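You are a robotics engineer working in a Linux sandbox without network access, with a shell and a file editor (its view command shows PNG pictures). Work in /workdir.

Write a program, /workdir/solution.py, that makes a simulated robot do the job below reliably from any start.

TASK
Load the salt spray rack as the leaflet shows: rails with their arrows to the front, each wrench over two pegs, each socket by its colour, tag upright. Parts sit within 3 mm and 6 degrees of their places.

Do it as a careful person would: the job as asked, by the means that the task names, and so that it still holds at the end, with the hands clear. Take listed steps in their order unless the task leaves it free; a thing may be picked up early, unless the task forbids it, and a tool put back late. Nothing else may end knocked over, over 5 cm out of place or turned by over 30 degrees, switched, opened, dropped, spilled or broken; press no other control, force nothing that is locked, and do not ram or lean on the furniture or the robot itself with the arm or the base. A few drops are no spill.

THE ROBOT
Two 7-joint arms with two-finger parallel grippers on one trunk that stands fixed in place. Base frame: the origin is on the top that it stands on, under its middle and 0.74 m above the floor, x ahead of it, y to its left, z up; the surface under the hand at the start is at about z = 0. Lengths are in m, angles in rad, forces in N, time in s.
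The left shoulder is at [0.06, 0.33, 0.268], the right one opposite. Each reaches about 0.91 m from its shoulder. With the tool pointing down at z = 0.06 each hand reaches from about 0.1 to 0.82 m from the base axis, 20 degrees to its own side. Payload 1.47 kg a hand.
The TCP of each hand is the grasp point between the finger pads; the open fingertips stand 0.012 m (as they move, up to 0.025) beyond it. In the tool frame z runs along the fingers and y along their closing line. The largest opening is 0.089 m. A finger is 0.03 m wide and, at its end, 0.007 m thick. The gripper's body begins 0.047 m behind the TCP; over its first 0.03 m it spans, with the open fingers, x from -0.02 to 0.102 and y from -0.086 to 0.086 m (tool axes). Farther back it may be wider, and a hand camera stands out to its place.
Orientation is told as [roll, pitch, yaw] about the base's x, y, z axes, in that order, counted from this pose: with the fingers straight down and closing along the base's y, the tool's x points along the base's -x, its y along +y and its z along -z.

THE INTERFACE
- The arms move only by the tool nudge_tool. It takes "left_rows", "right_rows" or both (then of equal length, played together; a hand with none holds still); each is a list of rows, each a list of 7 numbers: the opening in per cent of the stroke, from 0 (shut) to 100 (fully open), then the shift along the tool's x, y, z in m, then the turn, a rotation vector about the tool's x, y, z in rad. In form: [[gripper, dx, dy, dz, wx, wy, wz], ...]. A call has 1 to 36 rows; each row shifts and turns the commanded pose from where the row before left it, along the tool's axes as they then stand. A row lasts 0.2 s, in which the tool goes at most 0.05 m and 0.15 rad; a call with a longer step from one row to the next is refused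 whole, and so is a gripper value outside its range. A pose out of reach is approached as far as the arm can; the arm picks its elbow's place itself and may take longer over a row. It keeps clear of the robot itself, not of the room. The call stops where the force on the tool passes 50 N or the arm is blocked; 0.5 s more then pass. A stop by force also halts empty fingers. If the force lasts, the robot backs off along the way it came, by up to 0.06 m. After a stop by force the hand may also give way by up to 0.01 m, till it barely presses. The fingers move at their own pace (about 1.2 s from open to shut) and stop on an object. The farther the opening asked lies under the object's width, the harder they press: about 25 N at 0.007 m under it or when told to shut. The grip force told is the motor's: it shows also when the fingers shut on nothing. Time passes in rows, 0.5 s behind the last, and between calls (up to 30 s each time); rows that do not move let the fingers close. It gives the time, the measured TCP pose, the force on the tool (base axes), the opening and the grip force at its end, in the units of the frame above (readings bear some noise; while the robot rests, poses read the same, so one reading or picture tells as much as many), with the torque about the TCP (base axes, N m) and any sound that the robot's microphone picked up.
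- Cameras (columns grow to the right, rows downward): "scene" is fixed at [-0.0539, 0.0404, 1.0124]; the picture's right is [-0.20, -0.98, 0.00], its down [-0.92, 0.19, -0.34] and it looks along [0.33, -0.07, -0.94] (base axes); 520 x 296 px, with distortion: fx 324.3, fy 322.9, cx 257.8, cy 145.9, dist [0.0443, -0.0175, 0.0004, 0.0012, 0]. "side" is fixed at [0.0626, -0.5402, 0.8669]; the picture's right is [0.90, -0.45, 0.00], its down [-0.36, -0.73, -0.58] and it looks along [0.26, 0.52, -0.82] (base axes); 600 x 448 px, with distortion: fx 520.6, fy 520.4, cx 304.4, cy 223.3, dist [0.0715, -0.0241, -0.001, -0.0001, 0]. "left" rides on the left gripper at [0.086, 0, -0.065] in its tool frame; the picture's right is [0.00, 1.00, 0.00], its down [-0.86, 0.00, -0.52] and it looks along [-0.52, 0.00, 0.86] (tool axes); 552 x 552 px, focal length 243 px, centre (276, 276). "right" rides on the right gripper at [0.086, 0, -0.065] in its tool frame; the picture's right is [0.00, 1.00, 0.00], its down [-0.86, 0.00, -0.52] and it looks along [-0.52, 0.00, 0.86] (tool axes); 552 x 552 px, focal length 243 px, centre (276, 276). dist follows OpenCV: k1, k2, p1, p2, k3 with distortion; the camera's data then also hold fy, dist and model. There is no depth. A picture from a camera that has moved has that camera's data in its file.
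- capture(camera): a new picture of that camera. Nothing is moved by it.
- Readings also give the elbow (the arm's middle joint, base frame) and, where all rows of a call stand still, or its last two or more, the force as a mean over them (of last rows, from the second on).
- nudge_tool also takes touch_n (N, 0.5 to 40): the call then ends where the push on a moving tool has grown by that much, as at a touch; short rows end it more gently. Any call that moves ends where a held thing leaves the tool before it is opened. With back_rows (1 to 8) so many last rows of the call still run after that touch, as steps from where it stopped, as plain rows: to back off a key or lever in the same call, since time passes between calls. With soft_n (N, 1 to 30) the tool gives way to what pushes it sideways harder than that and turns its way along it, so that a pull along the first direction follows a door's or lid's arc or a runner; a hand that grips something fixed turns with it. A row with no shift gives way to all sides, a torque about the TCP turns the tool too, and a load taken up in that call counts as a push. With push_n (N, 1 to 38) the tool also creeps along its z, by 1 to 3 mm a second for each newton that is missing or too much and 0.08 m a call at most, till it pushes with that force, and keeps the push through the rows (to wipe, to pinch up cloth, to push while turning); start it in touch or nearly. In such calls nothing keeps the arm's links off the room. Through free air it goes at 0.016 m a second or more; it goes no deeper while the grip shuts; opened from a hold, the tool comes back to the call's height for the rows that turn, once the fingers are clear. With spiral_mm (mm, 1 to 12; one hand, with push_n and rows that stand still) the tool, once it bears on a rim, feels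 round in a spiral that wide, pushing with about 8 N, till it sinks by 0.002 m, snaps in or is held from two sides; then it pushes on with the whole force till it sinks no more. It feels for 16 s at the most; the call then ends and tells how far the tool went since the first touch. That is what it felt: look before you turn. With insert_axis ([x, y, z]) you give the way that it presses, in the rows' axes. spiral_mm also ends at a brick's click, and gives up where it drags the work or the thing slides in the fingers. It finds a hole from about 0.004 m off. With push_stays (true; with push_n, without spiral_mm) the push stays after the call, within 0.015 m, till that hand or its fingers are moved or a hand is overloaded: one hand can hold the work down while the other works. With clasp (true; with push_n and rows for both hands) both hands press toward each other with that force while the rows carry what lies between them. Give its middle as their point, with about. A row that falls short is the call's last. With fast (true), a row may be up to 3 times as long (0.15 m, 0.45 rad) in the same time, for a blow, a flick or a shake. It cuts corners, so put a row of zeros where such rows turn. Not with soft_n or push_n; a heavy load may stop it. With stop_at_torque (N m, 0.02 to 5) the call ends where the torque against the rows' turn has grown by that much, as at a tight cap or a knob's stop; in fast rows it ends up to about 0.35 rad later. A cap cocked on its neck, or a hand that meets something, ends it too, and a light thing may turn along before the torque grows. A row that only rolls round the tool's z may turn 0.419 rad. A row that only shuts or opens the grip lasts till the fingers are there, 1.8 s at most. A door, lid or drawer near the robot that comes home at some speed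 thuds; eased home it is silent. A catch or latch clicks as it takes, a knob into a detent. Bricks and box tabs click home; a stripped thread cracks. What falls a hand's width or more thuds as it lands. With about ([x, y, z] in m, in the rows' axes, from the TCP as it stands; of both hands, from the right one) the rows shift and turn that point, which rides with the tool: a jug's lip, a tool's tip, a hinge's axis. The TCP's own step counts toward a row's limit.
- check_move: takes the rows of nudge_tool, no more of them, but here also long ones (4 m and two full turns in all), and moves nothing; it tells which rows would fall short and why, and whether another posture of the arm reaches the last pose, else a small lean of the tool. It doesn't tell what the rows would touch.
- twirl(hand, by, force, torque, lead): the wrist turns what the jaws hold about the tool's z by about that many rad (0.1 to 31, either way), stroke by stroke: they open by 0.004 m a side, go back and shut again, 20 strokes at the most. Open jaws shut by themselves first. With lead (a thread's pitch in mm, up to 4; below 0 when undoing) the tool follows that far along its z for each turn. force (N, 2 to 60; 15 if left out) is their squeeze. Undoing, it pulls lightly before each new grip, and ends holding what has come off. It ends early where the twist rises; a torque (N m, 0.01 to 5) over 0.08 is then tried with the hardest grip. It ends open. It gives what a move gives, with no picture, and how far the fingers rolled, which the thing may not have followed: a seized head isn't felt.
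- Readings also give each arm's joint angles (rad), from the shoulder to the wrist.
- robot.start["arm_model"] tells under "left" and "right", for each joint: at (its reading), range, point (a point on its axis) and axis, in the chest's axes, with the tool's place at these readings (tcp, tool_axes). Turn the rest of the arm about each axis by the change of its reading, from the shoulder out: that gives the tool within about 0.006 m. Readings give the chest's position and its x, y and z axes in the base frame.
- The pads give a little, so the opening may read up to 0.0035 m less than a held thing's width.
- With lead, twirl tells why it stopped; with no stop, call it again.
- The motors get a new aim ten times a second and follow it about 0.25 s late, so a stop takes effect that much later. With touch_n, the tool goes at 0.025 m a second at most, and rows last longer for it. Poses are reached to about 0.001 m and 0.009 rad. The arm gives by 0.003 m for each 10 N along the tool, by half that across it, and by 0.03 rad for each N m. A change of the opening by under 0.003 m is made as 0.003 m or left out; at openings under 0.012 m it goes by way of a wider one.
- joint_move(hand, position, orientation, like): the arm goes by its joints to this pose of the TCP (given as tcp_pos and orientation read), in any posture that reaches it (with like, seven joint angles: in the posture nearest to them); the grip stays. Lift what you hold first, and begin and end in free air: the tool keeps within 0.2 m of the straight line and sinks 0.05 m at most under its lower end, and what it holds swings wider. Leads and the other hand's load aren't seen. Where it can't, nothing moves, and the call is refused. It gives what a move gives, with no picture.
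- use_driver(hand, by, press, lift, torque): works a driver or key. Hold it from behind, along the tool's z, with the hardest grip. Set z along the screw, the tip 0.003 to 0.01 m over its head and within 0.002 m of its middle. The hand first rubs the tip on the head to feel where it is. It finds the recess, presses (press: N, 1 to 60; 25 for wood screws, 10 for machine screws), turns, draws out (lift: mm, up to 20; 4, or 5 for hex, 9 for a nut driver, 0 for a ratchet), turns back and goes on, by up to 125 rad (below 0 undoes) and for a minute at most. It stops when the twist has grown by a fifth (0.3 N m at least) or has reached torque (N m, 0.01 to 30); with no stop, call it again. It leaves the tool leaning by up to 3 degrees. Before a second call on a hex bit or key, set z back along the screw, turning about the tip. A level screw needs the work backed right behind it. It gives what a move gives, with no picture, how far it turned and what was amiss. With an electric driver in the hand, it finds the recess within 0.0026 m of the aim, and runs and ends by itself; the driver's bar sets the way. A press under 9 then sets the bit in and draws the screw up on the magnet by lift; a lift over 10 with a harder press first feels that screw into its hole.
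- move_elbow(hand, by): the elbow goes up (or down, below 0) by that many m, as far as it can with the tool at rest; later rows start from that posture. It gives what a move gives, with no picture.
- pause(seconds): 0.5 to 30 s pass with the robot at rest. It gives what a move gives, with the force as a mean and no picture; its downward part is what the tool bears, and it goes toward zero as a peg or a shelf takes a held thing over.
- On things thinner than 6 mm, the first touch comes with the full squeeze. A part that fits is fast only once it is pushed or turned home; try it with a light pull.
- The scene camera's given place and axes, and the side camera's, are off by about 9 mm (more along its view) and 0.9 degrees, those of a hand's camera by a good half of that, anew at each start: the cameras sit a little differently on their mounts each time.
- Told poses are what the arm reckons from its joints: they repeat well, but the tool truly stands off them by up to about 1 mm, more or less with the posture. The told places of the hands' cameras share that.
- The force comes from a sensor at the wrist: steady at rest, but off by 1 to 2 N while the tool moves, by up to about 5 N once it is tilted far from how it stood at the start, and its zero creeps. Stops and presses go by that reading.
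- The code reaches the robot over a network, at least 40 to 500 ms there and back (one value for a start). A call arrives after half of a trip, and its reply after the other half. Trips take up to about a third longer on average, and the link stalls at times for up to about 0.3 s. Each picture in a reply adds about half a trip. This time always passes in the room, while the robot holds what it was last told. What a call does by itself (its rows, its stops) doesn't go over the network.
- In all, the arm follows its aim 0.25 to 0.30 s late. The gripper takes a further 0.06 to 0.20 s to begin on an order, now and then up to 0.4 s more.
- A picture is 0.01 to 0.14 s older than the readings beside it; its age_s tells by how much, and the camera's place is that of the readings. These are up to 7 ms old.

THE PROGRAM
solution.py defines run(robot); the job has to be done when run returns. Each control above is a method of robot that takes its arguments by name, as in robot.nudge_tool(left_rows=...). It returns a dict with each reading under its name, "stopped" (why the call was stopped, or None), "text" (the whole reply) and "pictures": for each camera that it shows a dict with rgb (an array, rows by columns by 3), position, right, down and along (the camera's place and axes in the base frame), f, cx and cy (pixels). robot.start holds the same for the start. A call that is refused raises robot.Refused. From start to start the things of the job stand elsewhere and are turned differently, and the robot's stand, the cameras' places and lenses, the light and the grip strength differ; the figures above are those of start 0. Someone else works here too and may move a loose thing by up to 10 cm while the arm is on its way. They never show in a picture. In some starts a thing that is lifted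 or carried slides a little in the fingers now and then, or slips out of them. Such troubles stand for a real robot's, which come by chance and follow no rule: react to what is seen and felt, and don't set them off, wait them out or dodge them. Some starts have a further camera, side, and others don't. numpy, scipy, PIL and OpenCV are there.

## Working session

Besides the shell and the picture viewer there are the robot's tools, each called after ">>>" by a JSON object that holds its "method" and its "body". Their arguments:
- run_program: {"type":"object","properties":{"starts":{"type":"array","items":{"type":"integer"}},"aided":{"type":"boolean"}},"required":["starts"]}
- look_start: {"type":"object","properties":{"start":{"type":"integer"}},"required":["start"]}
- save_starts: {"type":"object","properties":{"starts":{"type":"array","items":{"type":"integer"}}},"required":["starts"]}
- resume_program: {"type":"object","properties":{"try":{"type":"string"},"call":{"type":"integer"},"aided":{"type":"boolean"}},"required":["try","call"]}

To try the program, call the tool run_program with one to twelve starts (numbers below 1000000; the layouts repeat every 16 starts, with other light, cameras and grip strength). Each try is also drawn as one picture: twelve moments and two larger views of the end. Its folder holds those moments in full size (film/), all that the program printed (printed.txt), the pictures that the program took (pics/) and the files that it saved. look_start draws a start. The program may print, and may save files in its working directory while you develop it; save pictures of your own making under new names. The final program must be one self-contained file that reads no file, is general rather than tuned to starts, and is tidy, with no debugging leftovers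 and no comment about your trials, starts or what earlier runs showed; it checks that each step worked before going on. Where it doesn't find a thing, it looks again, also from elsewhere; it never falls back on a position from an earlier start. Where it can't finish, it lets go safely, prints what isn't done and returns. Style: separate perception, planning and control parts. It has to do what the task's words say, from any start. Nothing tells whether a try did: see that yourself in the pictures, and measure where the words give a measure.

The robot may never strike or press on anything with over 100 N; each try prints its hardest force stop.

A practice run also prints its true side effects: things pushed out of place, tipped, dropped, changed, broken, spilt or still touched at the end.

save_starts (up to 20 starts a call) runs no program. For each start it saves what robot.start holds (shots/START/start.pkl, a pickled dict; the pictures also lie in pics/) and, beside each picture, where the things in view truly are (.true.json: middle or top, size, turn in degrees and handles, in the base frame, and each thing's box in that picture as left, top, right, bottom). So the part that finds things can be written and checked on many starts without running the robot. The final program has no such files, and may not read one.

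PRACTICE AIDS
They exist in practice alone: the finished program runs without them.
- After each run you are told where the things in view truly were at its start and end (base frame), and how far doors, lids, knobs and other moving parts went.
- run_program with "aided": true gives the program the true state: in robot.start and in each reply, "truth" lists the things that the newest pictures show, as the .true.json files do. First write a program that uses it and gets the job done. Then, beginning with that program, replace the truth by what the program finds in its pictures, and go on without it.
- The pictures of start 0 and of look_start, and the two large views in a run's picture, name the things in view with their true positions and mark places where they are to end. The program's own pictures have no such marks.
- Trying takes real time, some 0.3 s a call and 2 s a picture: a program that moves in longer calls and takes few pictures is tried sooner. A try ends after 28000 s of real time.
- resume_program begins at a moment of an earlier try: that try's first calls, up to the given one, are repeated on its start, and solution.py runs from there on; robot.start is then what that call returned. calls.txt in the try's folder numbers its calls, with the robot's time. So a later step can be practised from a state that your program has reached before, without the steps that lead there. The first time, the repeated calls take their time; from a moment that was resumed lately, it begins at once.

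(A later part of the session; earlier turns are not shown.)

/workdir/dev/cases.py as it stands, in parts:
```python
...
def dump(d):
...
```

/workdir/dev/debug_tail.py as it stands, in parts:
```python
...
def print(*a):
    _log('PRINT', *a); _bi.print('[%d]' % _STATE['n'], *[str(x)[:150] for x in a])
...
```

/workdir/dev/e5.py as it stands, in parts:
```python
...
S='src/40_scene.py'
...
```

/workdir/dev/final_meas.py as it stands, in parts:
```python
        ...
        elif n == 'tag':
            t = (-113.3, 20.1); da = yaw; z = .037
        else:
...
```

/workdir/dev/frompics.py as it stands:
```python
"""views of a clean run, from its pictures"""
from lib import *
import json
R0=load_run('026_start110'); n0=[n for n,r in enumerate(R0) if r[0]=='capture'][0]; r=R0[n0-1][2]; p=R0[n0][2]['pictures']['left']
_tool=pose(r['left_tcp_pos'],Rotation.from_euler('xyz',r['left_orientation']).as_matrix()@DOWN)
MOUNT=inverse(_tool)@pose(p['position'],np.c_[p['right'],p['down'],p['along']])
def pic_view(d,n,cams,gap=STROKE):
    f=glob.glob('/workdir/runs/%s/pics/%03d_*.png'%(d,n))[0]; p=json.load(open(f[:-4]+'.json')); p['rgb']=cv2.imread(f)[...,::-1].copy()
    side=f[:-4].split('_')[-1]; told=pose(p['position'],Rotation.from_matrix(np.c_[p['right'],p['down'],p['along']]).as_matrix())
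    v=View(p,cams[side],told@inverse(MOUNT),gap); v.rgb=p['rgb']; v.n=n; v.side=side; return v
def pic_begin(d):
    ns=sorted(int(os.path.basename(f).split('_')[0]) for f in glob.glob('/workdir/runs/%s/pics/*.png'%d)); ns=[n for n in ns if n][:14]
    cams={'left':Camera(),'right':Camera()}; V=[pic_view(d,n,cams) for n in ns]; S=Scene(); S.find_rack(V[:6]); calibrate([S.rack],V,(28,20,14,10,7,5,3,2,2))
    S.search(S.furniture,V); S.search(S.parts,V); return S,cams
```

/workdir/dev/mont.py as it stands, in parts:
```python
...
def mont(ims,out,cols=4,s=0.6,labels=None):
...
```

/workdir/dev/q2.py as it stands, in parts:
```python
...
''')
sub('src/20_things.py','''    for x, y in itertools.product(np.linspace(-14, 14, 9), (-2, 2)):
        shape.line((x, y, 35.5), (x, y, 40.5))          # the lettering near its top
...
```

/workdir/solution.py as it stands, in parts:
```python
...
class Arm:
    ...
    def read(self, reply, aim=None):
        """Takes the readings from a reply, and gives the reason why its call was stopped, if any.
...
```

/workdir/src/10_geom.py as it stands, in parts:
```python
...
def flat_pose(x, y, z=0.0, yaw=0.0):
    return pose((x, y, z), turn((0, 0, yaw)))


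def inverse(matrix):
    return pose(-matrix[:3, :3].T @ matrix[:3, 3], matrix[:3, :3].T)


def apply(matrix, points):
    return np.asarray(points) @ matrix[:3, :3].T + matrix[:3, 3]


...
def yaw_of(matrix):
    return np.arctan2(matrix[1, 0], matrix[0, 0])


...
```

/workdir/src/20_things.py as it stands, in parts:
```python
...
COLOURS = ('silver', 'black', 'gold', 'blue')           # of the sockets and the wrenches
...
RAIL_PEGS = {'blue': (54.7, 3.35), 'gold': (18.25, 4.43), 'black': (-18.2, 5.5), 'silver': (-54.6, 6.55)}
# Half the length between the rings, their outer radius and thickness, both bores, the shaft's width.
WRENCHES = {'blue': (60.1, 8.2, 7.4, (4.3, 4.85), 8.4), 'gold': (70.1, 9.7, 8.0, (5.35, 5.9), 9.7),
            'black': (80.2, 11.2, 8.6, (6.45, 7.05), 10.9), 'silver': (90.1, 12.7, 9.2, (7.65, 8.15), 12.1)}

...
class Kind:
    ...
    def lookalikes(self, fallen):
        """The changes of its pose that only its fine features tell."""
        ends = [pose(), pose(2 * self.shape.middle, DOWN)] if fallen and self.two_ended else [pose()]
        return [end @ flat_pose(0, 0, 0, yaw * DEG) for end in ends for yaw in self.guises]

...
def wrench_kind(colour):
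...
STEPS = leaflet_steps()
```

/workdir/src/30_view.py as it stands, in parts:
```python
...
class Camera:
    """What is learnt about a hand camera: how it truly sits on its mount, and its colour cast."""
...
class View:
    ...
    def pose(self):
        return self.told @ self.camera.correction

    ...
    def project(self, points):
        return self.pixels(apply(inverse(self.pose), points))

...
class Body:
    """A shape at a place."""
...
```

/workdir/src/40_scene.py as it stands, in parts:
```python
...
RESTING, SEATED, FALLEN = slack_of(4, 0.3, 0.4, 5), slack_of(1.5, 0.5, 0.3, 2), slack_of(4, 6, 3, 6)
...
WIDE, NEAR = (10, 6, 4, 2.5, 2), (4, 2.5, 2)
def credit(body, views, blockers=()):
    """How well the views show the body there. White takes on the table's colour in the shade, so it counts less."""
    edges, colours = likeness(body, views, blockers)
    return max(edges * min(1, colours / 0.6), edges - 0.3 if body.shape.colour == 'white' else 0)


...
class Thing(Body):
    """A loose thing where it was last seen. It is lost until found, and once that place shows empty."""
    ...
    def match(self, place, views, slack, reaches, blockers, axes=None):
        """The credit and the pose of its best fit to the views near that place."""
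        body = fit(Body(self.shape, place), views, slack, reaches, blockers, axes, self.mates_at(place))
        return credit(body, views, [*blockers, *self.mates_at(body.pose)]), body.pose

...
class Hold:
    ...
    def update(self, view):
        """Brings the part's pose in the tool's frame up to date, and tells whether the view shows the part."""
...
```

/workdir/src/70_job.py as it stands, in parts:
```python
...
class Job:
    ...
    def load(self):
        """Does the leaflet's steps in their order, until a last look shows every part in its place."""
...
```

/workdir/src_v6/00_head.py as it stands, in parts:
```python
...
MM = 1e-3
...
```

```bash
cd /workdir && cat src/10_geom.py; ls runs | tail -60 | tr '\n' ' '
```

```text
# ======================================================================================
# Geometry: poses (4 x 4 matrices) and shapes
# ======================================================================================

def turn(rotvec):
    return cv2.Rodrigues(np.asarray(rotvec, float))[0]


def rotvec(rotation):
    return Rotation.from_matrix(rotation[:3, :3]).as_rotvec()


def pose(position=(0, 0, 0), rotation=None):
    matrix = np.eye(4)
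    matrix[:3, 3] = position
    if rotation is not None:
        matrix[:3, :3] = rotation[:3, :3]
    return matrix


def flat_pose(x, y, z=0.0, yaw=0.0):
    return pose((x, y, z), turn((0, 0, yaw)))


def inverse(matrix):
    return pose(-matrix[:3, :3].T @ matrix[:3, 3], matrix[:3, :3].T)


def apply(matrix, points):
    return np.asarray(points) @ matrix[:3, :3].T + matrix[:3, 3]


def shifted(matrix, shift):
    return pose(matrix[:3, 3] + shift, matrix)


def raised(matrix, height):
    return shifted(matrix, (0, 0, height))


def unit(vectors):
    vectors = np.asarray(vectors, float)
    return vectors / (np.linalg.norm(vectors, axis=-1, keepdims=True) + 1e-12)


def wrap(angle):
    return (angle + np.pi) % (2 * np.pi) - np.pi


def yaw_of(matrix):
    return np.arctan2(matrix[1, 0], matrix[0, 0])


def angle_between(a, b):
    return np.arccos(np.clip(unit(a) @ unit(b), -1, 1))


def angle_of(matrix):
    return np.arccos(np.clip((np.trace(matrix[:3, :3]) - 1) / 2, -1, 1))


def distance(a, b):
    return np.linalg.norm(a[:3, 3] - b[:3, 3])


def close_to(a, b, length, angle):
    return distance(a, b) < length and angle_of(inverse(a) @ b) < angle


def between(a, b, share):
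    return pose(a[:3, 3] + share * (b[:3, 3] - a[:3, 3]),
                a[:3, :3] @ turn(share * rotvec(inverse(a) @ b)))


class Shape:
    """A rigid thing: convex solids that hide and block, their painted skin, and their edges.

    It is built from measures in mm and kept in m. Round solids stand along the shape's z.
    """
    SIDES = 16

    def __init__(self, colour=None, spacing=2.5, grain=3.5):
        self.colour, self.spacing, self.grain = colour, spacing, grain
        self.mirrors = False                # whether, lying, it shows the lamps as streaks along its z
        self.points, self.tangents = np.zeros((0, 3)), np.zeros((0, 3))
        self.flanks = np.zeros((0, 6))      # x, y, z, radius, slope, side: outlines of round solids
        self.planes = np.zeros((0, self.SIDES + 2, 4))
        self.spheres = np.zeros((0, 4))
        self.corners, self.hulls = np.zeros((0, 3)), []
        self.skin, self.paint = np.zeros((0, 3)), np.zeros(0, object)
        self.print = np.zeros((0, 2, 3))    # points and normals of the dark print that marks its upper end

    @cached_property
    def middle(self):
        return (self.corners.min(0) + self.corners.max(0)) / 2

    @cached_property
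    def radius(self):
        return np.linalg.norm(self.corners - self.middle, axis=1).max()

    @staticmethod
    def steps(length, spacing, least=1):
        count = max(least, int(round(length / spacing)))
        return (np.arange(count) + 0.5) / count

    def edge(self, points, tangents):
        self.points = np.vstack([self.points, points * MM])
        self.tangents = np.vstack([self.tangents, np.broadcast_to(unit(tangents), points.shape)])

    def line(self, a, b):
        a, b = np.array(a, float), np.array(b, float)
        self.edge(a + self.steps(np.linalg.norm(b - a), self.spacing)[:, None] * (b - a), b - a)

    def outline(self, corners):
        for a, b in zip(corners, np.roll(corners, -1, axis=0)):
            self.line(a, b)

    def rectangle(self, x, y, z, width, depth):
        corners = np.array([(x + i * width / 2, y + j * depth / 2, z)
                            for i, j in ((-1, -1), (1, -1), (1, 1), (-1, 1))])
        self.outline(corners)
        return corners

    def circle(self, x, y, z, radius):
        angle = 2 * np.pi * self.steps(2 * np.pi * radius, self.spacing, 12)
        cos, sin = np.cos(angle), np.sin(angle)
        self.edge(np.c_[x + radius * cos, y + radius * sin, z + 0 * cos], np.c_[-sin, cos, 0 * cos])

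    def dots(self, points, colour):
        self.skin = np.vstack([self.skin, np.reshape(points, (-1, 3)) * MM])
        self.paint = np.r_[self.paint, [colour] * (len(self.skin) - len(self.paint))]

    def patch(self, corners, colour, grain=None):
        """Paints the face between four corners."""
        a, b, c, d = np.array(corners, float)
        across, along = (self.steps(np.linalg.norm(side), grain or self.grain) for side in (b - a, d - a))
        near, far = a + across[:, None] * (b - a), d + across[:, None] * (c - d)
        self.dots(near + along[:, None, None] * (far - near), colour)

    def hoop(self, x, y, z, radius, colour):
        """Paints a level circle."""
        angle = 2 * np.pi * self.steps(2 * np.pi * radius, self.grain)
        self.dots(np.c_[x + radius * np.cos(angle), y + radius * np.sin(angle), z + 0 * angle], colour)

    def scrape(self, x, y, z, width, depth):
        """Takes the paint off a level rectangle."""
        gone = (np.abs(self.skin / MM - (x, y, z)) < (width / 2, depth / 2, 0.7)).all(1)
        self.paint[gone] = None

    def solid(self, foot, top):
        """Adds the convex solid between two level, counter-clockwise polygons."""
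        foot, top = np.array(foot) * MM, np.array(top) * MM
        normals = unit(np.cross(np.roll(foot, -1, axis=0) - foot, top - foot))
        planes = np.tile([0, 0, 1, -top[0, 2]], (self.SIDES + 2, 1))
        planes[0] = 0, 0, -1, foot[0, 2]
        planes[2:2 + len(foot)] = np.c_[normals, -(normals * foot).sum(1)]
        corners = np.vstack([foot, top])
        middle = corners.mean(0)
        self.planes = np.concatenate([self.planes, planes[None]])
        self.spheres = np.vstack([self.spheres, [*middle, np.linalg.norm(corners - middle, axis=1).max()]])
        self.corners = np.vstack([self.corners, corners])
        self.hulls.append(corners)

    def box(self, x, y, z0, z1, width, depth):
        foot, top = self.rectangle(x, y, z0, width, depth), self.rectangle(x, y, z1, width, depth)
        self.solid(foot, top)
        self.patch(top, self.colour)
        for k in range(4):
            self.line(foot[k], top[k])
            self.patch([foot[k - 1], foot[k], top[k], top[k - 1]], self.colour)

    def lathe(self, x, y, profile, bore=0.0, rims=(0, -1)):
        """Adds a round body from its (z, radius) profile; rims are the corners that show as edges."""
        angle = 2 * np.pi * np.arange(self.SIDES) / self.SIDES
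        rings = [np.c_[x + r * np.cos(angle), y + r * np.sin(angle), z + 0 * angle] for z, r in profile]
        for index in rims:
            self.circle(x, y, *profile[index])
        for (z0, r0), (z1, r1), foot, top in zip(profile, profile[1:], rings, rings[1:]):
            self.solid(foot, top)
            length = np.hypot(z1 - z0, r1 - r0)
            for t, side in itertools.product(self.steps(length, self.spacing), (-1, 1)):
                place = np.array([x, y, z0 + t * (z1 - z0), r0 + t * (r1 - r0)]) * MM
                self.flanks = np.vstack([self.flanks, [*place, (r1 - r0) / (z1 - z0), side]])
            for t in self.steps(length, self.grain):
                self.hoop(x, y, z0 + t * (z1 - z0), r0 + t * (r1 - r0), self.colour)
        height, radius = profile[-1]
        for t in self.steps(radius - bore, self.grain):
            self.hoop(x, y, height, bore + t * (radius - bore), self.colour)

    def edges_from(self, eye):
        """Edge points and their directions for an eye in the shape's frame, hidden ones included."""
        x, y, z, radius, slope, side = self.flanks.T
        reach = (radius + slope * (eye[2] - z)) / (np.hypot(eye[0] - x, eye[1] - y) + 1e-9)
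        angle = np.arctan2(eye[1] - y, eye[0] - x) + side * np.arccos(np.clip(reach, -1, 1))
        cos, sin = np.cos(angle), np.sin(angle)
        points = np.vstack([self.points, np.c_[x + radius * cos, y + radius * sin, z]])
        tangents = np.vstack([self.tangents, unit(np.c_[slope * cos, slope * sin, 1 + 0 * cos])])
        return points, tangents, np.r_[np.ones(len(self.points), bool), np.abs(reach) < 1]

    def hides(self, points, eye, margin=-0.25 * MM):
        """Which points the solids, grown by the margin, hide from the eye (all in the shape's frame)."""
        rays, centres = eye - points, eye - self.spheres[:, :3]
        lengths, reaches = np.einsum('pk,pk->p', rays, rays)[:, None], rays @ centres.T
        along = np.clip(reaches / lengths, 0, 1)
        misses = np.einsum('sk,sk->s', centres, centres) - 2 * along * reaches + along ** 2 * lengths
        point, solid = np.nonzero(misses < (self.spheres[:, 3] + 2 * max(margin, 0)) ** 2)
        near = (self.planes[solid, :, :3] @ points[point, :, None])[..., 0].T + self.planes[solid, :, 3].T - margin
        far = (self.planes @ np.r_[eye, 1])[solid].T - margin
        crossing = near / np.where(near == far, 1e-12, near - far)
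        enter = np.where(near > 0, np.where(far > 0, 2.0, crossing), 0.0).max(0)
        leave = np.where((far > 0) & (near <= 0), crossing, 1.0).min(0)
        hidden = np.zeros(len(points), bool)
        hidden[point[enter < leave]] = True
        return hidden

    def clearance(self, points):
        """How far each point (in the shape's frame) lies outside the solids, at the least."""
        depths = points @ self.planes[..., :3].reshape(-1, 3).T + self.planes[..., 3].ravel()
        return depths.reshape(len(points), *self.planes.shape[:2]).max(2).min(1)
018_start57 018_start58 019_start60 019_start61 019_start70 019_start74 019_start75 020_start80 020_start81 020_start82 020_start83 020_start84 021_start85 021_start86 021_start87 021_start88 021_start89 021_start90 022_start91 022_start92 022_start93 022_start94 022_start95 022_start96 023_start100 023_start101 023_start102 023_start97 023_start98 023_start99 024_start103 024_start104 024_start105 024_start106 024_start107 024_start108 025_start109 025_start110 025_start111 025_start112 025_start113 025_start114 026_start110 026_start115 026_start116 026_start117 026_start118 026_start119 027_start120 027_start121 027_start122 027_start123 027_start124 027_start125 028_start126 028_start127 028_start128 028_start129 028_start130 028_start131 
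```

```bash
cd /workdir/dev && export OMP_NUM_THREADS=1 && cat > wr_set.py <<'EOF'
"""collects, for each wrench of each run, the close views of it on its rest"""
from frompics import *
out={}
for d in sys.argv[2:]:
    try: S,cams=pic_begin(d)
    except Exception as e: print(d,'failed',e); continue
    ns=sorted(int(os.path.basename(f).split('_')[0]) for f in glob.glob('/workdir/runs/%s/pics/*.png'%d)); ns=[n for n in ns if n][14:]
    eyes={}
    for n in ns:
        f=glob.glob('/workdir/runs/%s/pics/%03d_*.json'%(d,n))[0]; p=json.load(open(f)); told=pose(p['position'],Rotation.from_matrix(np.c_[p['right'],p['down'],p['along']]).as_matrix())
        eyes[n]=told@inverse(MOUNT)
    for part in S.parts:
        if 'wrench' not in part.kind.name or part.lost: continue
        survey_ok=np.cos(yaw_of(part.pose))>0
        P=part.pose if survey_ok else part.pose@flat_pose(0,0,0,np.pi)
        near=[]
        for n in ns:
            q=apply(inverse(P),eyes[n][:3,3])
            if abs(q[0])<0.065 and abs(q[1])<0.012 and q[2]<0.11: near.append((n,round(q[2]*1000)))
        out[d,part.kind.name]=dict(pose=P,survey_ok=survey_ok,near=near,cams={k:(c.correction,c.tints[:]) for k,c in cams.items()})
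        print(d,part.kind.name,survey_ok,near,flush=True)
    pickle.dump(out,open(sys.argv[1],'wb'))
EOF
cd /workdir/runs; A=$(ls -d 025_* 027_* 023_* 021_*); B=$(ls -d 028_* 026_* 024_* 022_*); cd ../dev
(timeout 560 python3 wr_set.py wrA.pkl $A > o1.txt 2>&1 &); timeout 560 python3 wr_set.py wrB.pkl $B > o2.txt 2>&1; head -24 o2.txt; cat o1.txt o2.txt | grep -c True;  cat o1.txt o2.txt | grep -c False; grep failed o1.txt o2.txt
```

```text
022_start91 blue wrench True [(103, 97), (105, 46), (110, 17)]
022_start91 gold wrench True [(126, 103), (128, 52), (133, 22)]
022_start91 black wrench True [(149, 104), (151, 54), (156, 25)]
022_start91 silver wrench True [(171, 97), (173, 47), (178, 17)]
022_start92 blue wrench True [(96, 97), (98, 46), (103, 16)]
022_start92 gold wrench True [(119, 103), (121, 53), (126, 24)]
022_start92 black wrench False [(142, 103), (144, 55), (148, 25)]
022_start92 silver wrench True [(166, 97), (168, 47), (172, 18)]
022_start93 blue wrench True [(100, 102), (102, 52), (107, 23)]
022_start93 gold wrench True [(123, 101), (125, 52), (130, 23)]
022_start93 black wrench True [(146, 102), (148, 51), (152, 22)]
022_start93 silver wrench True [(168, 97), (170, 52), (174, 22)]
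022_start94 blue wrench True [(100, 97), (102, 46), (107, 16)]
022_start94 gold wrench True [(123, 102), (125, 53), (130, 24)]
022_start94 black wrench True [(147, 101), (149, 54), (154, 24)]
022_start94 silver wrench True [(171, 97), (173, 46), (177, 17)]
022_start95 blue wrench True [(143, 96), (145, 45), (150, 15)]
022_start95 gold wrench True [(165, 101), (167, 52), (172, 22)]
022_start95 black wrench True [(187, 103), (189, 54), (194, 25)]
022_start95 silver wrench True [(210, 95), (212, 44), (217, 15)]
022_start96 blue wrench True [(97, 99), (99, 47), (104, 16)]
022_start96 gold wrench True [(120, 104), (123, 53), (127, 23)]
022_start96 black wrench True [(143, 103), (145, 54), (150, 23)]
022_start96 silver wrench True [(166, 97), (168, 47), (172, 18)]
120
4
```

```bash
cd /workdir/dev && export OMP_NUM_THREADS=1 && cat > wr_ev.py <<'EOF'
from frompics import *
D={**pickle.load(open('wrA.pkl','rb')),**pickle.load(open('wrB.pkl','rb'))}
KINDS={s.kind.name:s.kind for s in STEPS}
rows=[]
for (d,name),e in sorted(D.items()):
    if len(e['near'])<3: continue
    cams={k:Camera(c,list(t)) for k,(c,t) in e['cams'].items()}
    kind=KINDS[name]; w=WRENCHES[name.split()[0]][4]
    th=Thing(kind); P=e['pose']; r=[]
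    for k,(n,h) in enumerate(e['near'][:3]):
        v=pic_view(d,n,cams,(w+(13 if k<2 else 0))*MM)
        s,P=th.match(P,[v],RESTING,NEAR,[])
        fits=[th.match(P@c,[v],RESTING,NEAR,[]) for c in kind.lookalikes(False)]
        r.append((n,fits[0][0],fits[0][0]-fits[1][0]))
    rows.append((d,name,e['survey_ok'],r))
pickle.dump(rows,open('wr_rows.pkl','wb'))
for c in COLOURS:
    M=np.array([[x[2] for x in r[3]] for r in rows if c in r[1] and r[3][0][1]>0.36])
    print(c,len(M),'mean',M.mean(0),'sd',M.std(0),'min',M.min(0),'wrong',(M<0).sum(0),'sum wrong',(M.sum(1)<0).sum())
for r in rows:
    if min(x[2] for x in r[3])<0.01 or not r[2]: print(r[0],r[1],r[2],[(n,round(a,2),round(b,3)) for n,a,b in r[3]])
EOF
timeout 560 python3 wr_ev.py
```

```text
silver 31 mean [0.037 0.042 0.04 ] sd [0.007 0.008 0.016] min [ 0.023  0.025 -0.019] wrong [0 0 1] sum wrong 0
black 31 mean [0.021 0.022 0.021] sd [0.009 0.013 0.02 ] min [ 0.006 -0.009 -0.024] wrong [0 3 4] sum wrong 1
gold 31 mean [0.042 0.054 0.056] sd [0.011 0.013 0.028] min [0.016 0.019 0.004] wrong [0 0 0] sum wrong 0
blue 31 mean [0.039 0.058 0.071] sd [0.013 0.017 0.025] min [0.007 0.01  0.023] wrong [0 0 0] sum wrong 0
021_start87 black wrench True [(147, np.float64(0.79), np.float64(0.022)), (149, np.float64(0.74), np.float64(0.01)), (153, np.float64(0.67), np.float64(-0.024))]
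021_start89 black wrench True [(146, np.float64(0.76), np.float64(0.016)), (148, np.float64(0.71), np.float64(0.022)), (153, np.float64(0.53), np.float64(-0.012))]
021_start89 gold wrench True [(122, np.float64(0.72), np.float64(0.057)), (124, np.float64(0.68), np.float64(0.033)), (129, np.float64(0.56), np.float64(0.004))]
022_start91 black wrench True [(149, np.float64(0.77), np.float64(0.006)), (151, np.float64(0.73), np.float64(-0.005)), (156, np.float64(0.69), np.float64(0.036))]
022_start92 black wrench False [(142, np.float64(0.81), np.float64(0.023)), (144, np.float64(0.76), np.float64(-0.0)), (148, np.float64(0.72), np.float64(0.028))]
022_start93 silver wrench True [(168, np.float64(0.67), np.float64(0.027)), (170, np.float64(0.65), np.float64(0.034)), (174, np.float64(0.59), np.float64(-0.019))]
022_start95 blue wrench True [(143, np.float64(0.67), np.float64(0.014)), (145, np.float64(0.66), np.float64(0.01)), (150, np.float64(0.52), np.float64(0.023))]
023_start100 black wrench True [(144, np.float64(0.69), np.float64(0.031)), (147, np.float64(0.61), np.float64(0.031)), (151, np.float64(0.51), np.float64(-0.005))]
023_start100 blue wrench False [(96, np.float64(0.7), np.float64(0.047)), (98, np.float64(0.62), np.float64(0.055)), (103, np.float64(0.53), np.float64(0.042))]
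023_start101 black wrench True [(145, np.float64(0.8), np.float64(0.015)), (147, np.float64(0.7), np.float64(-0.009)), (152, np.float64(0.67), np.float64(-0.013))]
023_start97 blue wrench False [(99, np.float64(0.73), np.float64(0.052)), (101, np.float64(0.7), np.float64(0.055)), (106, np.float64(0.61), np.float64(0.065))]
024_start107 black wrench True [(176, np.float64(0.73), np.float64(0.017)), (178, np.float64(0.67), np.float64(0.006)), (182, np.float64(0.61), np.float64(0.009))]
024_start108 black wrench True [(144, np.float64(0.79), np.float64(0.019)), (146, np.float64(0.75), np.float64(0.018)), (150, np.float64(0.68), np.float64(0.004))]
025_start110 blue wrench True [(98, np.float64(0.71), np.float64(0.007)), (100, np.float64(0.72), np.float64(0.069)), (105, np.float64(0.72), np.float64(0.082))]
026_start110 black wrench True [(170, np.float64(0.81), np.float64(0.01)), (172, np.float64(0.77), np.float64(0.024)), (177, np.float64(0.7), np.float64(0.03))]
026_start115 black wrench True [(142, np.float64(0.71), np.float64(0.027)), (144, np.float64(0.69), np.float64(0.033)), (149, np.float64(0.59), np.float64(0.001))]
026_start116 black wrench True [(148, np.float64(0.73), np.float64(0.007)), (151, np.float64(0.67), np.float64(0.033)), (155, np.float64(0.63), np.float64(0.037))]
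026_start116 blue wrench False [(100, np.float64(0.72), np.float64(0.051)), (103, np.float64(0.68), np.float64(0.057)), (107, np.float64(0.58), np.float64(0.042))]
```

```bash
cd /workdir/dev && export OMP_NUM_THREADS=1 && cut -d' ' -f1 o1.txt o2.txt | uniq | tr '\n' ' '; cd ../runs; A=$(ls -d 027_*); B=$(ls -d 028_*); cd ../dev
(timeout 560 python3 wr_set.py wrC.pkl $A > o1.txt 2>&1 &); timeout 560 python3 wr_set.py wrD.pkl $B > o2.txt 2>&1; grep start130 o2.txt; grep False o1.txt o2.txt
```

```text
021_start85 021_start86 021_start87 021_start88 021_start89 021_start90 023_start100 023_start101 023_start102 023_start97 023_start98 023_start99 025_start109 025_start110 025_start111 022_start91 022_start92 022_start93 022_start94 022_start95 022_start96 024_start103 024_start104 024_start105 024_start106 024_start107 024_start108 026_start110 026_start115 026_start116 026_start117 028_start130 blue wrench True [(116, 98), (118, 46), (123, 16)]
028_start130 gold wrench True [(139, 103), (141, 52), (145, 22)]
028_start130 black wrench True [(161, 104), (163, 54), (167, 24)]
028_start130 silver wrench True [(183, 98), (185, 47), (189, 16)]
o2.txt:028_start131 blue wrench False [(95, 98), (97, 52), (102, 22)]
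o2.txt:028_start131 gold wrench False [(118, 102), (120, 51), (125, 22)]
```

```bash
cd /workdir/dev && export OMP_NUM_THREADS=1 && cat > wr_one.py <<'EOF'
from frompics import *
D=pickle.load(open('wrD.pkl','rb')); d,name='028_start130','black wrench'; e=D[d,name]
kind={s.kind.name:s.kind for s in STEPS}[name]; w=WRENCHES['black'][4]
cams={k:Camera(c,list(t)) for k,(c,t) in e['cams'].items()}
th=Thing(kind); P=e['pose']; ims=[]
for k,(n,h) in enumerate(e['near'][:3]):
    v=pic_view(d,n,cams,(w+(13 if k<2 else 0))*MM)
    s,P=th.match(P,[v],RESTING,NEAR,[])
    fits=[th.match(P@c,[v],RESTING,NEAR,[]) for c in kind.lookalikes(False)]
    print(n,[round(f[0],3) for f in fits])
    for side in (-1,1):
        u=v.project(apply(P,np.array([side*80.2,0,4.3])*MM)).round().astype(int); r=26+8*k
        ims.append(cv2.resize(np.ascontiguousarray(v.rgb[max(u[1]-r,0):u[1]+r,max(u[0]-r,0):u[0]+r]),(300,300),interpolation=cv2.INTER_CUBIC))
mont(ims,'/workdir/v/a.png',4,1.0,['%d %s'%(n,s) for n,_ in e['near'][:3] for s in ('small','large')])
EOF
python3 wr_one.py
```

```text
161 [np.float64(0.788), np.float64(0.79)]
163 [np.float64(0.737), np.float64(0.747)]
167 [np.float64(0.703), np.float64(0.702)]
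```

View /workdir/v/a.png

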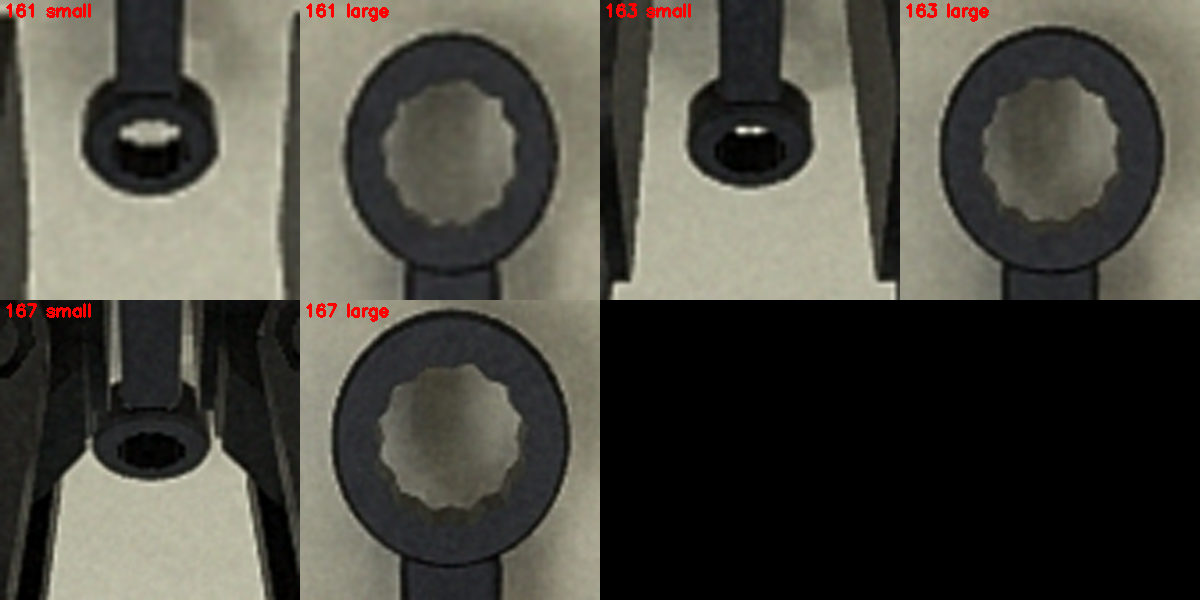

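```bash
cd /workdir/dev && export OMP_NUM_THREADS=1 && cat > wr_ev2.py <<'EOF'
from frompics import *
D={}
for f in 'ABCD': D.update(pickle.load(open('wr%s.pkl'%f,'rb')))
OFF=(0.1,0,-0.1,-0.2,-0.3,-0.4)
for colour in sys.argv[1:]:
    base=WRENCHES[colour]; kinds=[]
    for o in OFF:
        WRENCHES[colour]=(*base[:3],(base[3][0]+o,base[3][1]+o),base[4]); kinds.append(wrench_kind(colour))
    WRENCHES[colour]=base; M=[]; near=[]; C=[]
    for (d,name),e in sorted(D.items()):
        if colour not in name or len(e['near'])<3: continue
        cams={k:Camera(c,list(t)) for k,(c,t) in e['cams'].items()}
        v=pic_view(d,e['near'][0][0],cams,(base[4]+13)*MM); s,P=Thing(kinds[1]).match(e['pose'],[v],RESTING,NEAR,[])
        if s<0.4: continue
        r=[]
        for kind in kinds:
            fits=[Thing(kind).match(P@c,[v],RESTING,NEAR,[]) for c in kind.lookalikes(False)]; r.append((fits[0][0]-fits[1][0],fits[0][0]))
        M.append([x[0] for x in r]); C.append([x[1] for x in r]); near.append(apply(inverse(P),v.eye)[0]>0)
    M,near=np.array(M),np.array(near)
    print(colour,'offsets',OFF,'credit',np.mean(C,0))
    for k,nm in ((near,'large near'),(~near,'small near')):
        if k.any(): print('  ',nm,k.sum(),'mean',M[k].mean(0),'min',M[k].min(0),flush=True)
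EOF
(timeout 560 python3 wr_ev2.py black gold > o1.txt 2>&1 &); timeout 560 python3 wr_ev2.py blue silver > o2.txt 2>&1; sleep 8; cat o1.txt o2.txt
```

```text
black offsets (0.1, 0, -0.1, -0.2, -0.3, -0.4) credit [0.77  0.773 0.775 0.774 0.771 0.767]
   large near 40 mean [0.016 0.02  0.025 0.024 0.023 0.019] min [-0.006 -0.002  0.007  0.001 -0.004 -0.007]
   small near 3 mean [0.043 0.041 0.035 0.03  0.019 0.01 ] min [0.04  0.034 0.031 0.019 0.014 0.004]
gold offsets (0.1, 0, -0.1, -0.2, -0.3, -0.4) credit [0.722 0.721 0.712 0.708 0.708 0.701]
   large near 40 mean [0.042 0.044 0.034 0.031 0.03  0.022] min [ 0.01   0.016  0.     0.    -0.005 -0.001]
   small near 3 mean [0.032 0.029 0.026 0.016 0.008 0.001] min [ 0.022  0.025  0.023  0.013  0.003 -0.003]
blue offsets (0.1, 0, -0.1, -0.2, -0.3, -0.4) credit [0.723 0.727 0.729 0.726 0.722 0.716]
   large near 38 mean [0.035 0.041 0.045 0.041 0.037 0.03 ] min [ 0.013  0.007 -0.     0.002  0.006 -0.002]
   small near 5 mean [0.026 0.024 0.021 0.014 0.008 0.003] min [ 0.019  0.014  0.015  0.005 -0.001 -0.006]
silver offsets (0.1, 0, -0.1, -0.2, -0.3, -0.4) credit [0.656 0.657 0.657 0.656 0.651 0.646]
   large near 40 mean [0.036 0.039 0.04  0.039 0.034 0.027] min [0.025 0.025 0.023 0.021 0.014 0.01 ]
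   small near 3 mean [0.024 0.025 0.022 0.016 0.011 0.003] min [0.013 0.023 0.019 0.011 0.008 0.   ]
```

```bash
cd /workdir/dev && export OMP_NUM_THREADS=1 && cat > wr_ev3.py <<'EOF'
from frompics import *
D={}
for f in 'ABCD': D.update(pickle.load(open('wr%s.pkl'%f,'rb')))
OFF=(0,-0.1,-0.2)
for colour in sys.argv[1:]:
    base=WRENCHES[colour]; kinds=[]
    for o in OFF:
        WRENCHES[colour]=(*base[:3],(base[3][0]+o,base[3][1]+o),base[4]); kinds.append(wrench_kind(colour))
    WRENCHES[colour]=base; M=[]; near=[]
    for (d,name),e in sorted(D.items()):
        if colour not in name or len(e['near'])<3: continue
        cams={k:Camera(c,list(t)) for k,(c,t) in e['cams'].items()}
        v=pic_view(d,e['near'][0][0],cams,(base[4]+13)*MM); s,P=Thing(kinds[0]).match(e['pose'],[v],RESTING,NEAR,[])
        if s<0.4: continue
        r=[]
        for kind in kinds:
            ch=kind.lookalikes(False)
            fits=[Thing(kind).match(P@c,[v],RESTING,NEAR,[]) for c in ch]
            r.append(fits[0][0]-fits[1][0])
            # the same pose for both guises, taken from the fit of the wrong guise (the worse case)
            Q=fits[1][1]; r.append(credit(Body(kind.shape,Q@ch[1]),[v])-credit(Body(kind.shape,Q),[v]))
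        M.append(r); near.append(apply(inverse(P),v.eye)[0]>0)
    M,near=np.array(M),np.array(near)
    print(colour,'(refit, same pose) for offsets',OFF)
    for k,nm in ((near,'large near'),(~near,'small near')):
        if k.any(): print('  ',nm,k.sum(),'mean',M[k].mean(0),'sd',M[k].std(0),'min',M[k].min(0),flush=True)
EOF
(timeout 560 python3 wr_ev3.py black gold > o1.txt 2>&1 &); timeout 560 python3 wr_ev3.py blue silver > o2.txt 2>&1; sleep 8; cat o1.txt o2.txt
```

```text
black (refit, same pose) for offsets (0, -0.1, -0.2)
   large near 40 mean [0.02  0.018 0.025 0.02  0.024 0.02 ] sd [0.009 0.01  0.009 0.01  0.011 0.011] min [-0.002 -0.011  0.007 -0.004  0.001 -0.013]
   small near 3 mean [0.041 0.03  0.035 0.027 0.03  0.022] sd [0.005 0.004 0.003 0.004 0.008 0.004] min [0.034 0.027 0.031 0.023 0.019 0.016]
gold (refit, same pose) for offsets (0, -0.1, -0.2)
   large near 40 mean [0.044 0.041 0.034 0.032 0.031 0.03 ] sd [0.01  0.009 0.011 0.009 0.012 0.01 ] min [0.016 0.01  0.    0.014 0.    0.012]
   small near 3 mean [0.029 0.023 0.026 0.024 0.016 0.018] sd [0.003 0.003 0.002 0.002 0.003 0.001] min [0.025 0.02  0.023 0.022 0.013 0.017]
blue (refit, same pose) for offsets (0, -0.1, -0.2)
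   large near 38 mean [0.041 0.039 0.045 0.042 0.041 0.038] sd [0.011 0.008 0.012 0.009 0.011 0.008] min [ 0.007  0.019 -0.     0.024  0.002  0.017]
   small near 5 mean [0.024 0.025 0.021 0.022 0.014 0.017] sd [0.005 0.004 0.005 0.003 0.005 0.005] min [0.014 0.018 0.015 0.017 0.005 0.007]
silver (refit, same pose) for offsets (0, -0.1, -0.2)
   large near 40 mean [0.039 0.036 0.04  0.037 0.039 0.036] sd [0.007 0.007 0.009 0.008 0.009 0.009] min [0.025 0.023 0.023 0.024 0.021 0.019]
   small near 3 mean [0.025 0.026 0.022 0.022 0.016 0.016] sd [0.003 0.003 0.002 0.004 0.005 0.005] min [0.023 0.023 0.019 0.019 0.011 0.012]
```

```bash
cd /workdir && cat src/25_hand.py src/60_arm.py
```

```text
# ======================================================================================
# The hand
# ======================================================================================

STROKE, SHUT = 0.0889, 0.003
LENS = np.array([0.086, 0, -0.065])
PALM = np.array([((-27, -54, -60), (27, 54, -45))]) * MM
BACK_OF_HAND = np.array([((-38, -54, -170), (38, 54, -60)), ((-60, -25, -125), (-30, 25, -80)),
                         ((30, -15, -105), (75, 15, -76)), ((71, -15, -105), (109, 15, -61)),
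                         ((-48, -48, -290), (48, 48, -170))]) * MM


def tool_pose(position, yaw, lean=(0, 0, 0)):
    return pose(position, turn(lean) @ turn((0, 0, yaw)) @ DOWN)


def fingertip(gap):
    """How far the fingertips stand beyond the TCP: they swing forward as they close."""
    return np.sqrt(0.055 ** 2 - (gap / 2 - 0.009) ** 2) - 0.030


@lru_cache
def finger_boxes(gap):
    """Lower and upper corners of the boxes that make up the fingers, in the tool's frame."""
    y, z = gap / 2 / MM, fingertip(gap) / MM
    finger = [(15, 6.5, 0, 42), (8.5, 12.5, 7, 42), (15, 19, 34, 54), (15, 36, 46, 66), (18, 52, 57, 90)]
    boxes = [((-half, low, z - top), (half, high, z - bottom))
             for half, out, bottom, top in finger for low, high in ((y, y + out), (-y - out, -y))]
    return np.array(boxes) * MM


def hand_boxes(gap):
    return np.vstack([finger_boxes(gap), PALM, BACK_OF_HAND])


# ======================================================================================
# Control 1: one arm
# ======================================================================================

class Trouble(Exception):
    """Something has not worked out; the step is to be tried anew."""


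class Arm:
    def __init__(self, robot, side):
        self.robot, self.side, self.reach, self.camera = robot, side, Reach(side), Camera()
        self.opening = STROKE           # as asked; it is 0 while the hand holds a part
        self.read(robot.start)

    def read(self, reply, aim=None):
        """Takes the readings from a reply, and gives the reason why its call was stopped, if any.

        Rows go on from the pose that was last aimed at, which the measured one only comes near to.
        """
        position, orientation, self.gap, self.joints = (
            reply[f'{self.side}_{name}'] for name in ('tcp_pos', 'orientation', 'finger_gap', 'joint angles'))
        self.tool = pose(position, Rotation.from_euler('xyz', orientation).as_matrix() @ DOWN)
        miss = np.inf if aim is None or reply.get('stopped') else distance(aim, self.tool)
        self.aim = between(aim, self.tool, 0.25 if miss < 1.7 * MM else 0.8) if miss < 8 * MM else self.tool
        return reply.get('stopped')

    @property
    def holds(self):
        return self.opening == 0 and self.gap > 1.2 * MM

    def row(self, here, there):
        step = inverse(here) @ there
        return [float(value) for value in (100 * min(self.opening / STROKE, 1), *step[:3, 3], *rotvec(step))]

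    def nudge(self, stations, **guards):
        rows = [*map(self.row, [self.aim, *stations], stations)]
        try:
            reply = self.robot.nudge_tool(**{f'{self.side}_rows': rows}, **guards)
        except self.robot.Refused as refusal:
            raise Trouble(f'a move of the {self.side} hand was refused: {refusal}') from refusal
        return self.read(reply, None if 'push_n' in guards else stations[-1])

    def try_path(self, path, stride=0.045, **guards):
        """Moves the tool through the poses, and gives the reason if it was stopped on the way."""
        stations = []
        for here, there in zip([self.aim, *path], path):
            count = int(max(distance(here, there) / stride, angle_of(inverse(here) @ there) / 0.135)) + 1
            stations += [between(here, there, (k + 1) / count) for k in range(count)]
        stations += [stations[-1]] * 2
        for first in range(0, len(stations), 36):
            stopped = self.nudge(stations[first:first + 36], **guards)
            if self.opening == 0 and not self.holds:
                raise Trouble(f'the part has slipped out of the {self.side} hand')
            if stopped:
                return stopped

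    def feel_down(self):
        """Presses the held part down on the rim that it has met, and feels round until it goes in."""
        self.try_path([self.aim], push_n=8, spiral_mm=4, insert_axis=[*map(float, -self.aim[2, :3])])

    def follow(self, path, stride=0.045, **guards):
        if stopped := self.try_path(path, stride, **guards):
            raise Trouble(f'the {self.side} hand was stopped: {stopped}')

    def rise(self, height, stride):
        self.follow([raised(self.aim, height)], stride)

    def open_to(self, opening):
        self.opening = opening
        self.nudge([self.aim])

    def can_follow(self, path):
        stations = [self.aim, *path[::len(path) // 30 + 1], path[-1]]
        try:
            reply = self.robot.check_move(**{f'{self.side}_rows': [*map(self.row, stations, stations[1:])]})
        except self.robot.Refused:
            return True
        return 'fall short' not in reply['text']

    @property
    def askew(self):
        """Whether the elbow has wandered far out of the upright plane through shoulder and hand."""
        return abs(self.joints[2]) > 0.9 or abs(self.joints[4]) > 0.9

    def straighten(self, position, twist):
        """Goes through free air to a pose with the tool upright, and puts the elbow up in its plane."""
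        _, azimuth = self.reach.polar(position)
        like = [-self.reach.sign * azimuth, -0.4, 0, 2.1, 0, 1.45, self.reach.sign * twist]
        try:
            self.read(self.robot.joint_move(hand=self.side, position=[*map(float, position)], like=[*map(float, like)],
                                            orientation=[0, 0, float(wrap(azimuth + np.pi + twist))]))
        except self.robot.Refused:
            self.follow(self.reach.arc(self.aim, self.reach.tool(position, azimuth, twist)))

    def look(self):
        picture = self.robot.capture(camera=self.side)['pictures'][self.side]
        return View(picture, self.camera, self.tool, self.gap)
```

```bash
cd /workdir && cp solution.py clean_028.py && python3 - <<'EOF'
p='src/20_things.py'; s=open(p).read()
s=s.replace("(6.45, 7.05)","(6.35, 6.95)").replace("both bores, the shaft's width.","both bores as they show, the shaft's width.")
open(p,'w').write(s)
EOF
./build.sh && diff clean_028.py solution.py; awk 'length>120' solution.py | wc -l
cat > dev/ends028.txt <<'EOF'
126; .301 -.006 -92; .263 -.079 .032 -76; .268 .071 .032 -108; .213 -.002 .041 -92; .389 .103 .033 0; .249 -.004 .04 -92; .389 .054 .033 0; .283 -.006 .04 -92; .387 .007 .033 0; .318 -.007 .04 -92; .385 -.042 .033 0; .376 -.107 .052 0; .376 -.107 .096 0; .325 .107 .037 -92
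127; .358 .039 89; .393 -.037 .032 74; .394 .113 .032 106; .446 .038 .041 89; .273 -.073 .033 0; .41 .038 .04 90; .273 -.025 .033 0; .376 .039 .04 90; .273 .025 .033 0; .342 .038 .04 89; .274 .071 .033 0; .282 .137 .052 0; .281 .136 .096 0; .336 -.074 .037 -90
128; .229 -.024 -179; .304 .013 .032 165; .153 .012 .032 -163; .228 .065 .041 -180; .343 -.108 .033 0; .228 .03 .04 -180; .295 -.108 .033 0; .23 -.005 .04 -179; .246 -.109 .033 0; .23 -.04 .04 -179; .199 -.109 .033 0; .132 -.102 .052 0; .133 -.103 .096 0; .342 -.043 .037 1
129; .297 -.105 10; .229 -.154 .032 -6; .377 -.127 .032 25; .313 -.192 .041 10; .172 -.041 .033 0; .307 -.157 .04 10; .219 -.032 .033 0; .3 -.123 .04 10; .267 -.024 .033 0; .294 -.089 .04 10; .313 -.016 .033 0; .38 -.011 .052 0; .38 -.012 .096 0; .182 -.105 .037 -170
130; .315 .02 -2; .238 -.012 .032 -18; .389 -.018 .032 14; .312 -.067 .041 -2; .207 .109 .033 0; .314 -.032 .04 178; .254 .108 .033 0; .314 .003 .04 -2; .302 .105 .033 0; .316 .037 .04 -2; .35 .105 .033 0; .416 .095 .052 0; .417 .094 .096 0; .203 .045 .037 -1
131; .301 -.053 -91; .264 -.127 .032 -75; .267 .023 .032 -108; .213 -.05 .041 -91; .388 .058 .033 0; .248 -.051 .04 -91; .387 .009 .033 0; .283 -.053 .04 -91; .387 -.039 .033 0; .318 -.053 .04 -91; .386 -.087 .033 0; .378 -.153 .052 0; .377 -.153 .096 0; .323 .061 .037 -90
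EOF
sed -i "s/t = (-113.3, 20.1); da = yaw;/t = (-113.3, 20.1); da = (yaw + 90) % 180 - 90;/" dev/final_meas.py; python3 dev/final_meas.py dev/ends028.txt
```

```text
2029 solution.py
257c257
< # Half the length between the rings, their outer radius and thickness, both bores, the shaft's width.
---
> # Half the length between the rings, their outer radius and thickness, both bores as they show, the shaft's width.
259c259
<             'black': (80.2, 11.2, 8.6, (6.45, 7.05), 10.9), 'silver': (90.1, 12.7, 9.2, (7.65, 8.15), 12.1)}
---
>             'black': (80.2, 11.2, 8.6, (6.35, 6.95), 10.9), 'silver': (90.1, 12.7, 9.2, (7.65, 8.15), 12.1)}
0
126 worst offset 1.2 mm (black socket), turn 0.1 deg (rail), height 0.7 mm (silver wrench)
127 worst offset 2.6 mm (silver socket), turn 1.1 deg (rail), height 0.7 mm (silver wrench)
128 worst offset 2.0 mm (tube), turn 1.0 deg (silver wrench), height 0.7 mm (silver wrench)
129 worst offset 1.2 mm (funnel), turn 0.9 deg (rail), height 0.7 mm (silver wrench)
130 worst offset 1.4 mm (funnel), turn 180.0 deg (black wrench), height 0.7 mm (silver wrench)
131 worst offset 1.5 mm (silver wrench), turn 1.1 deg (rail), height 0.7 mm (silver wrench)
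```

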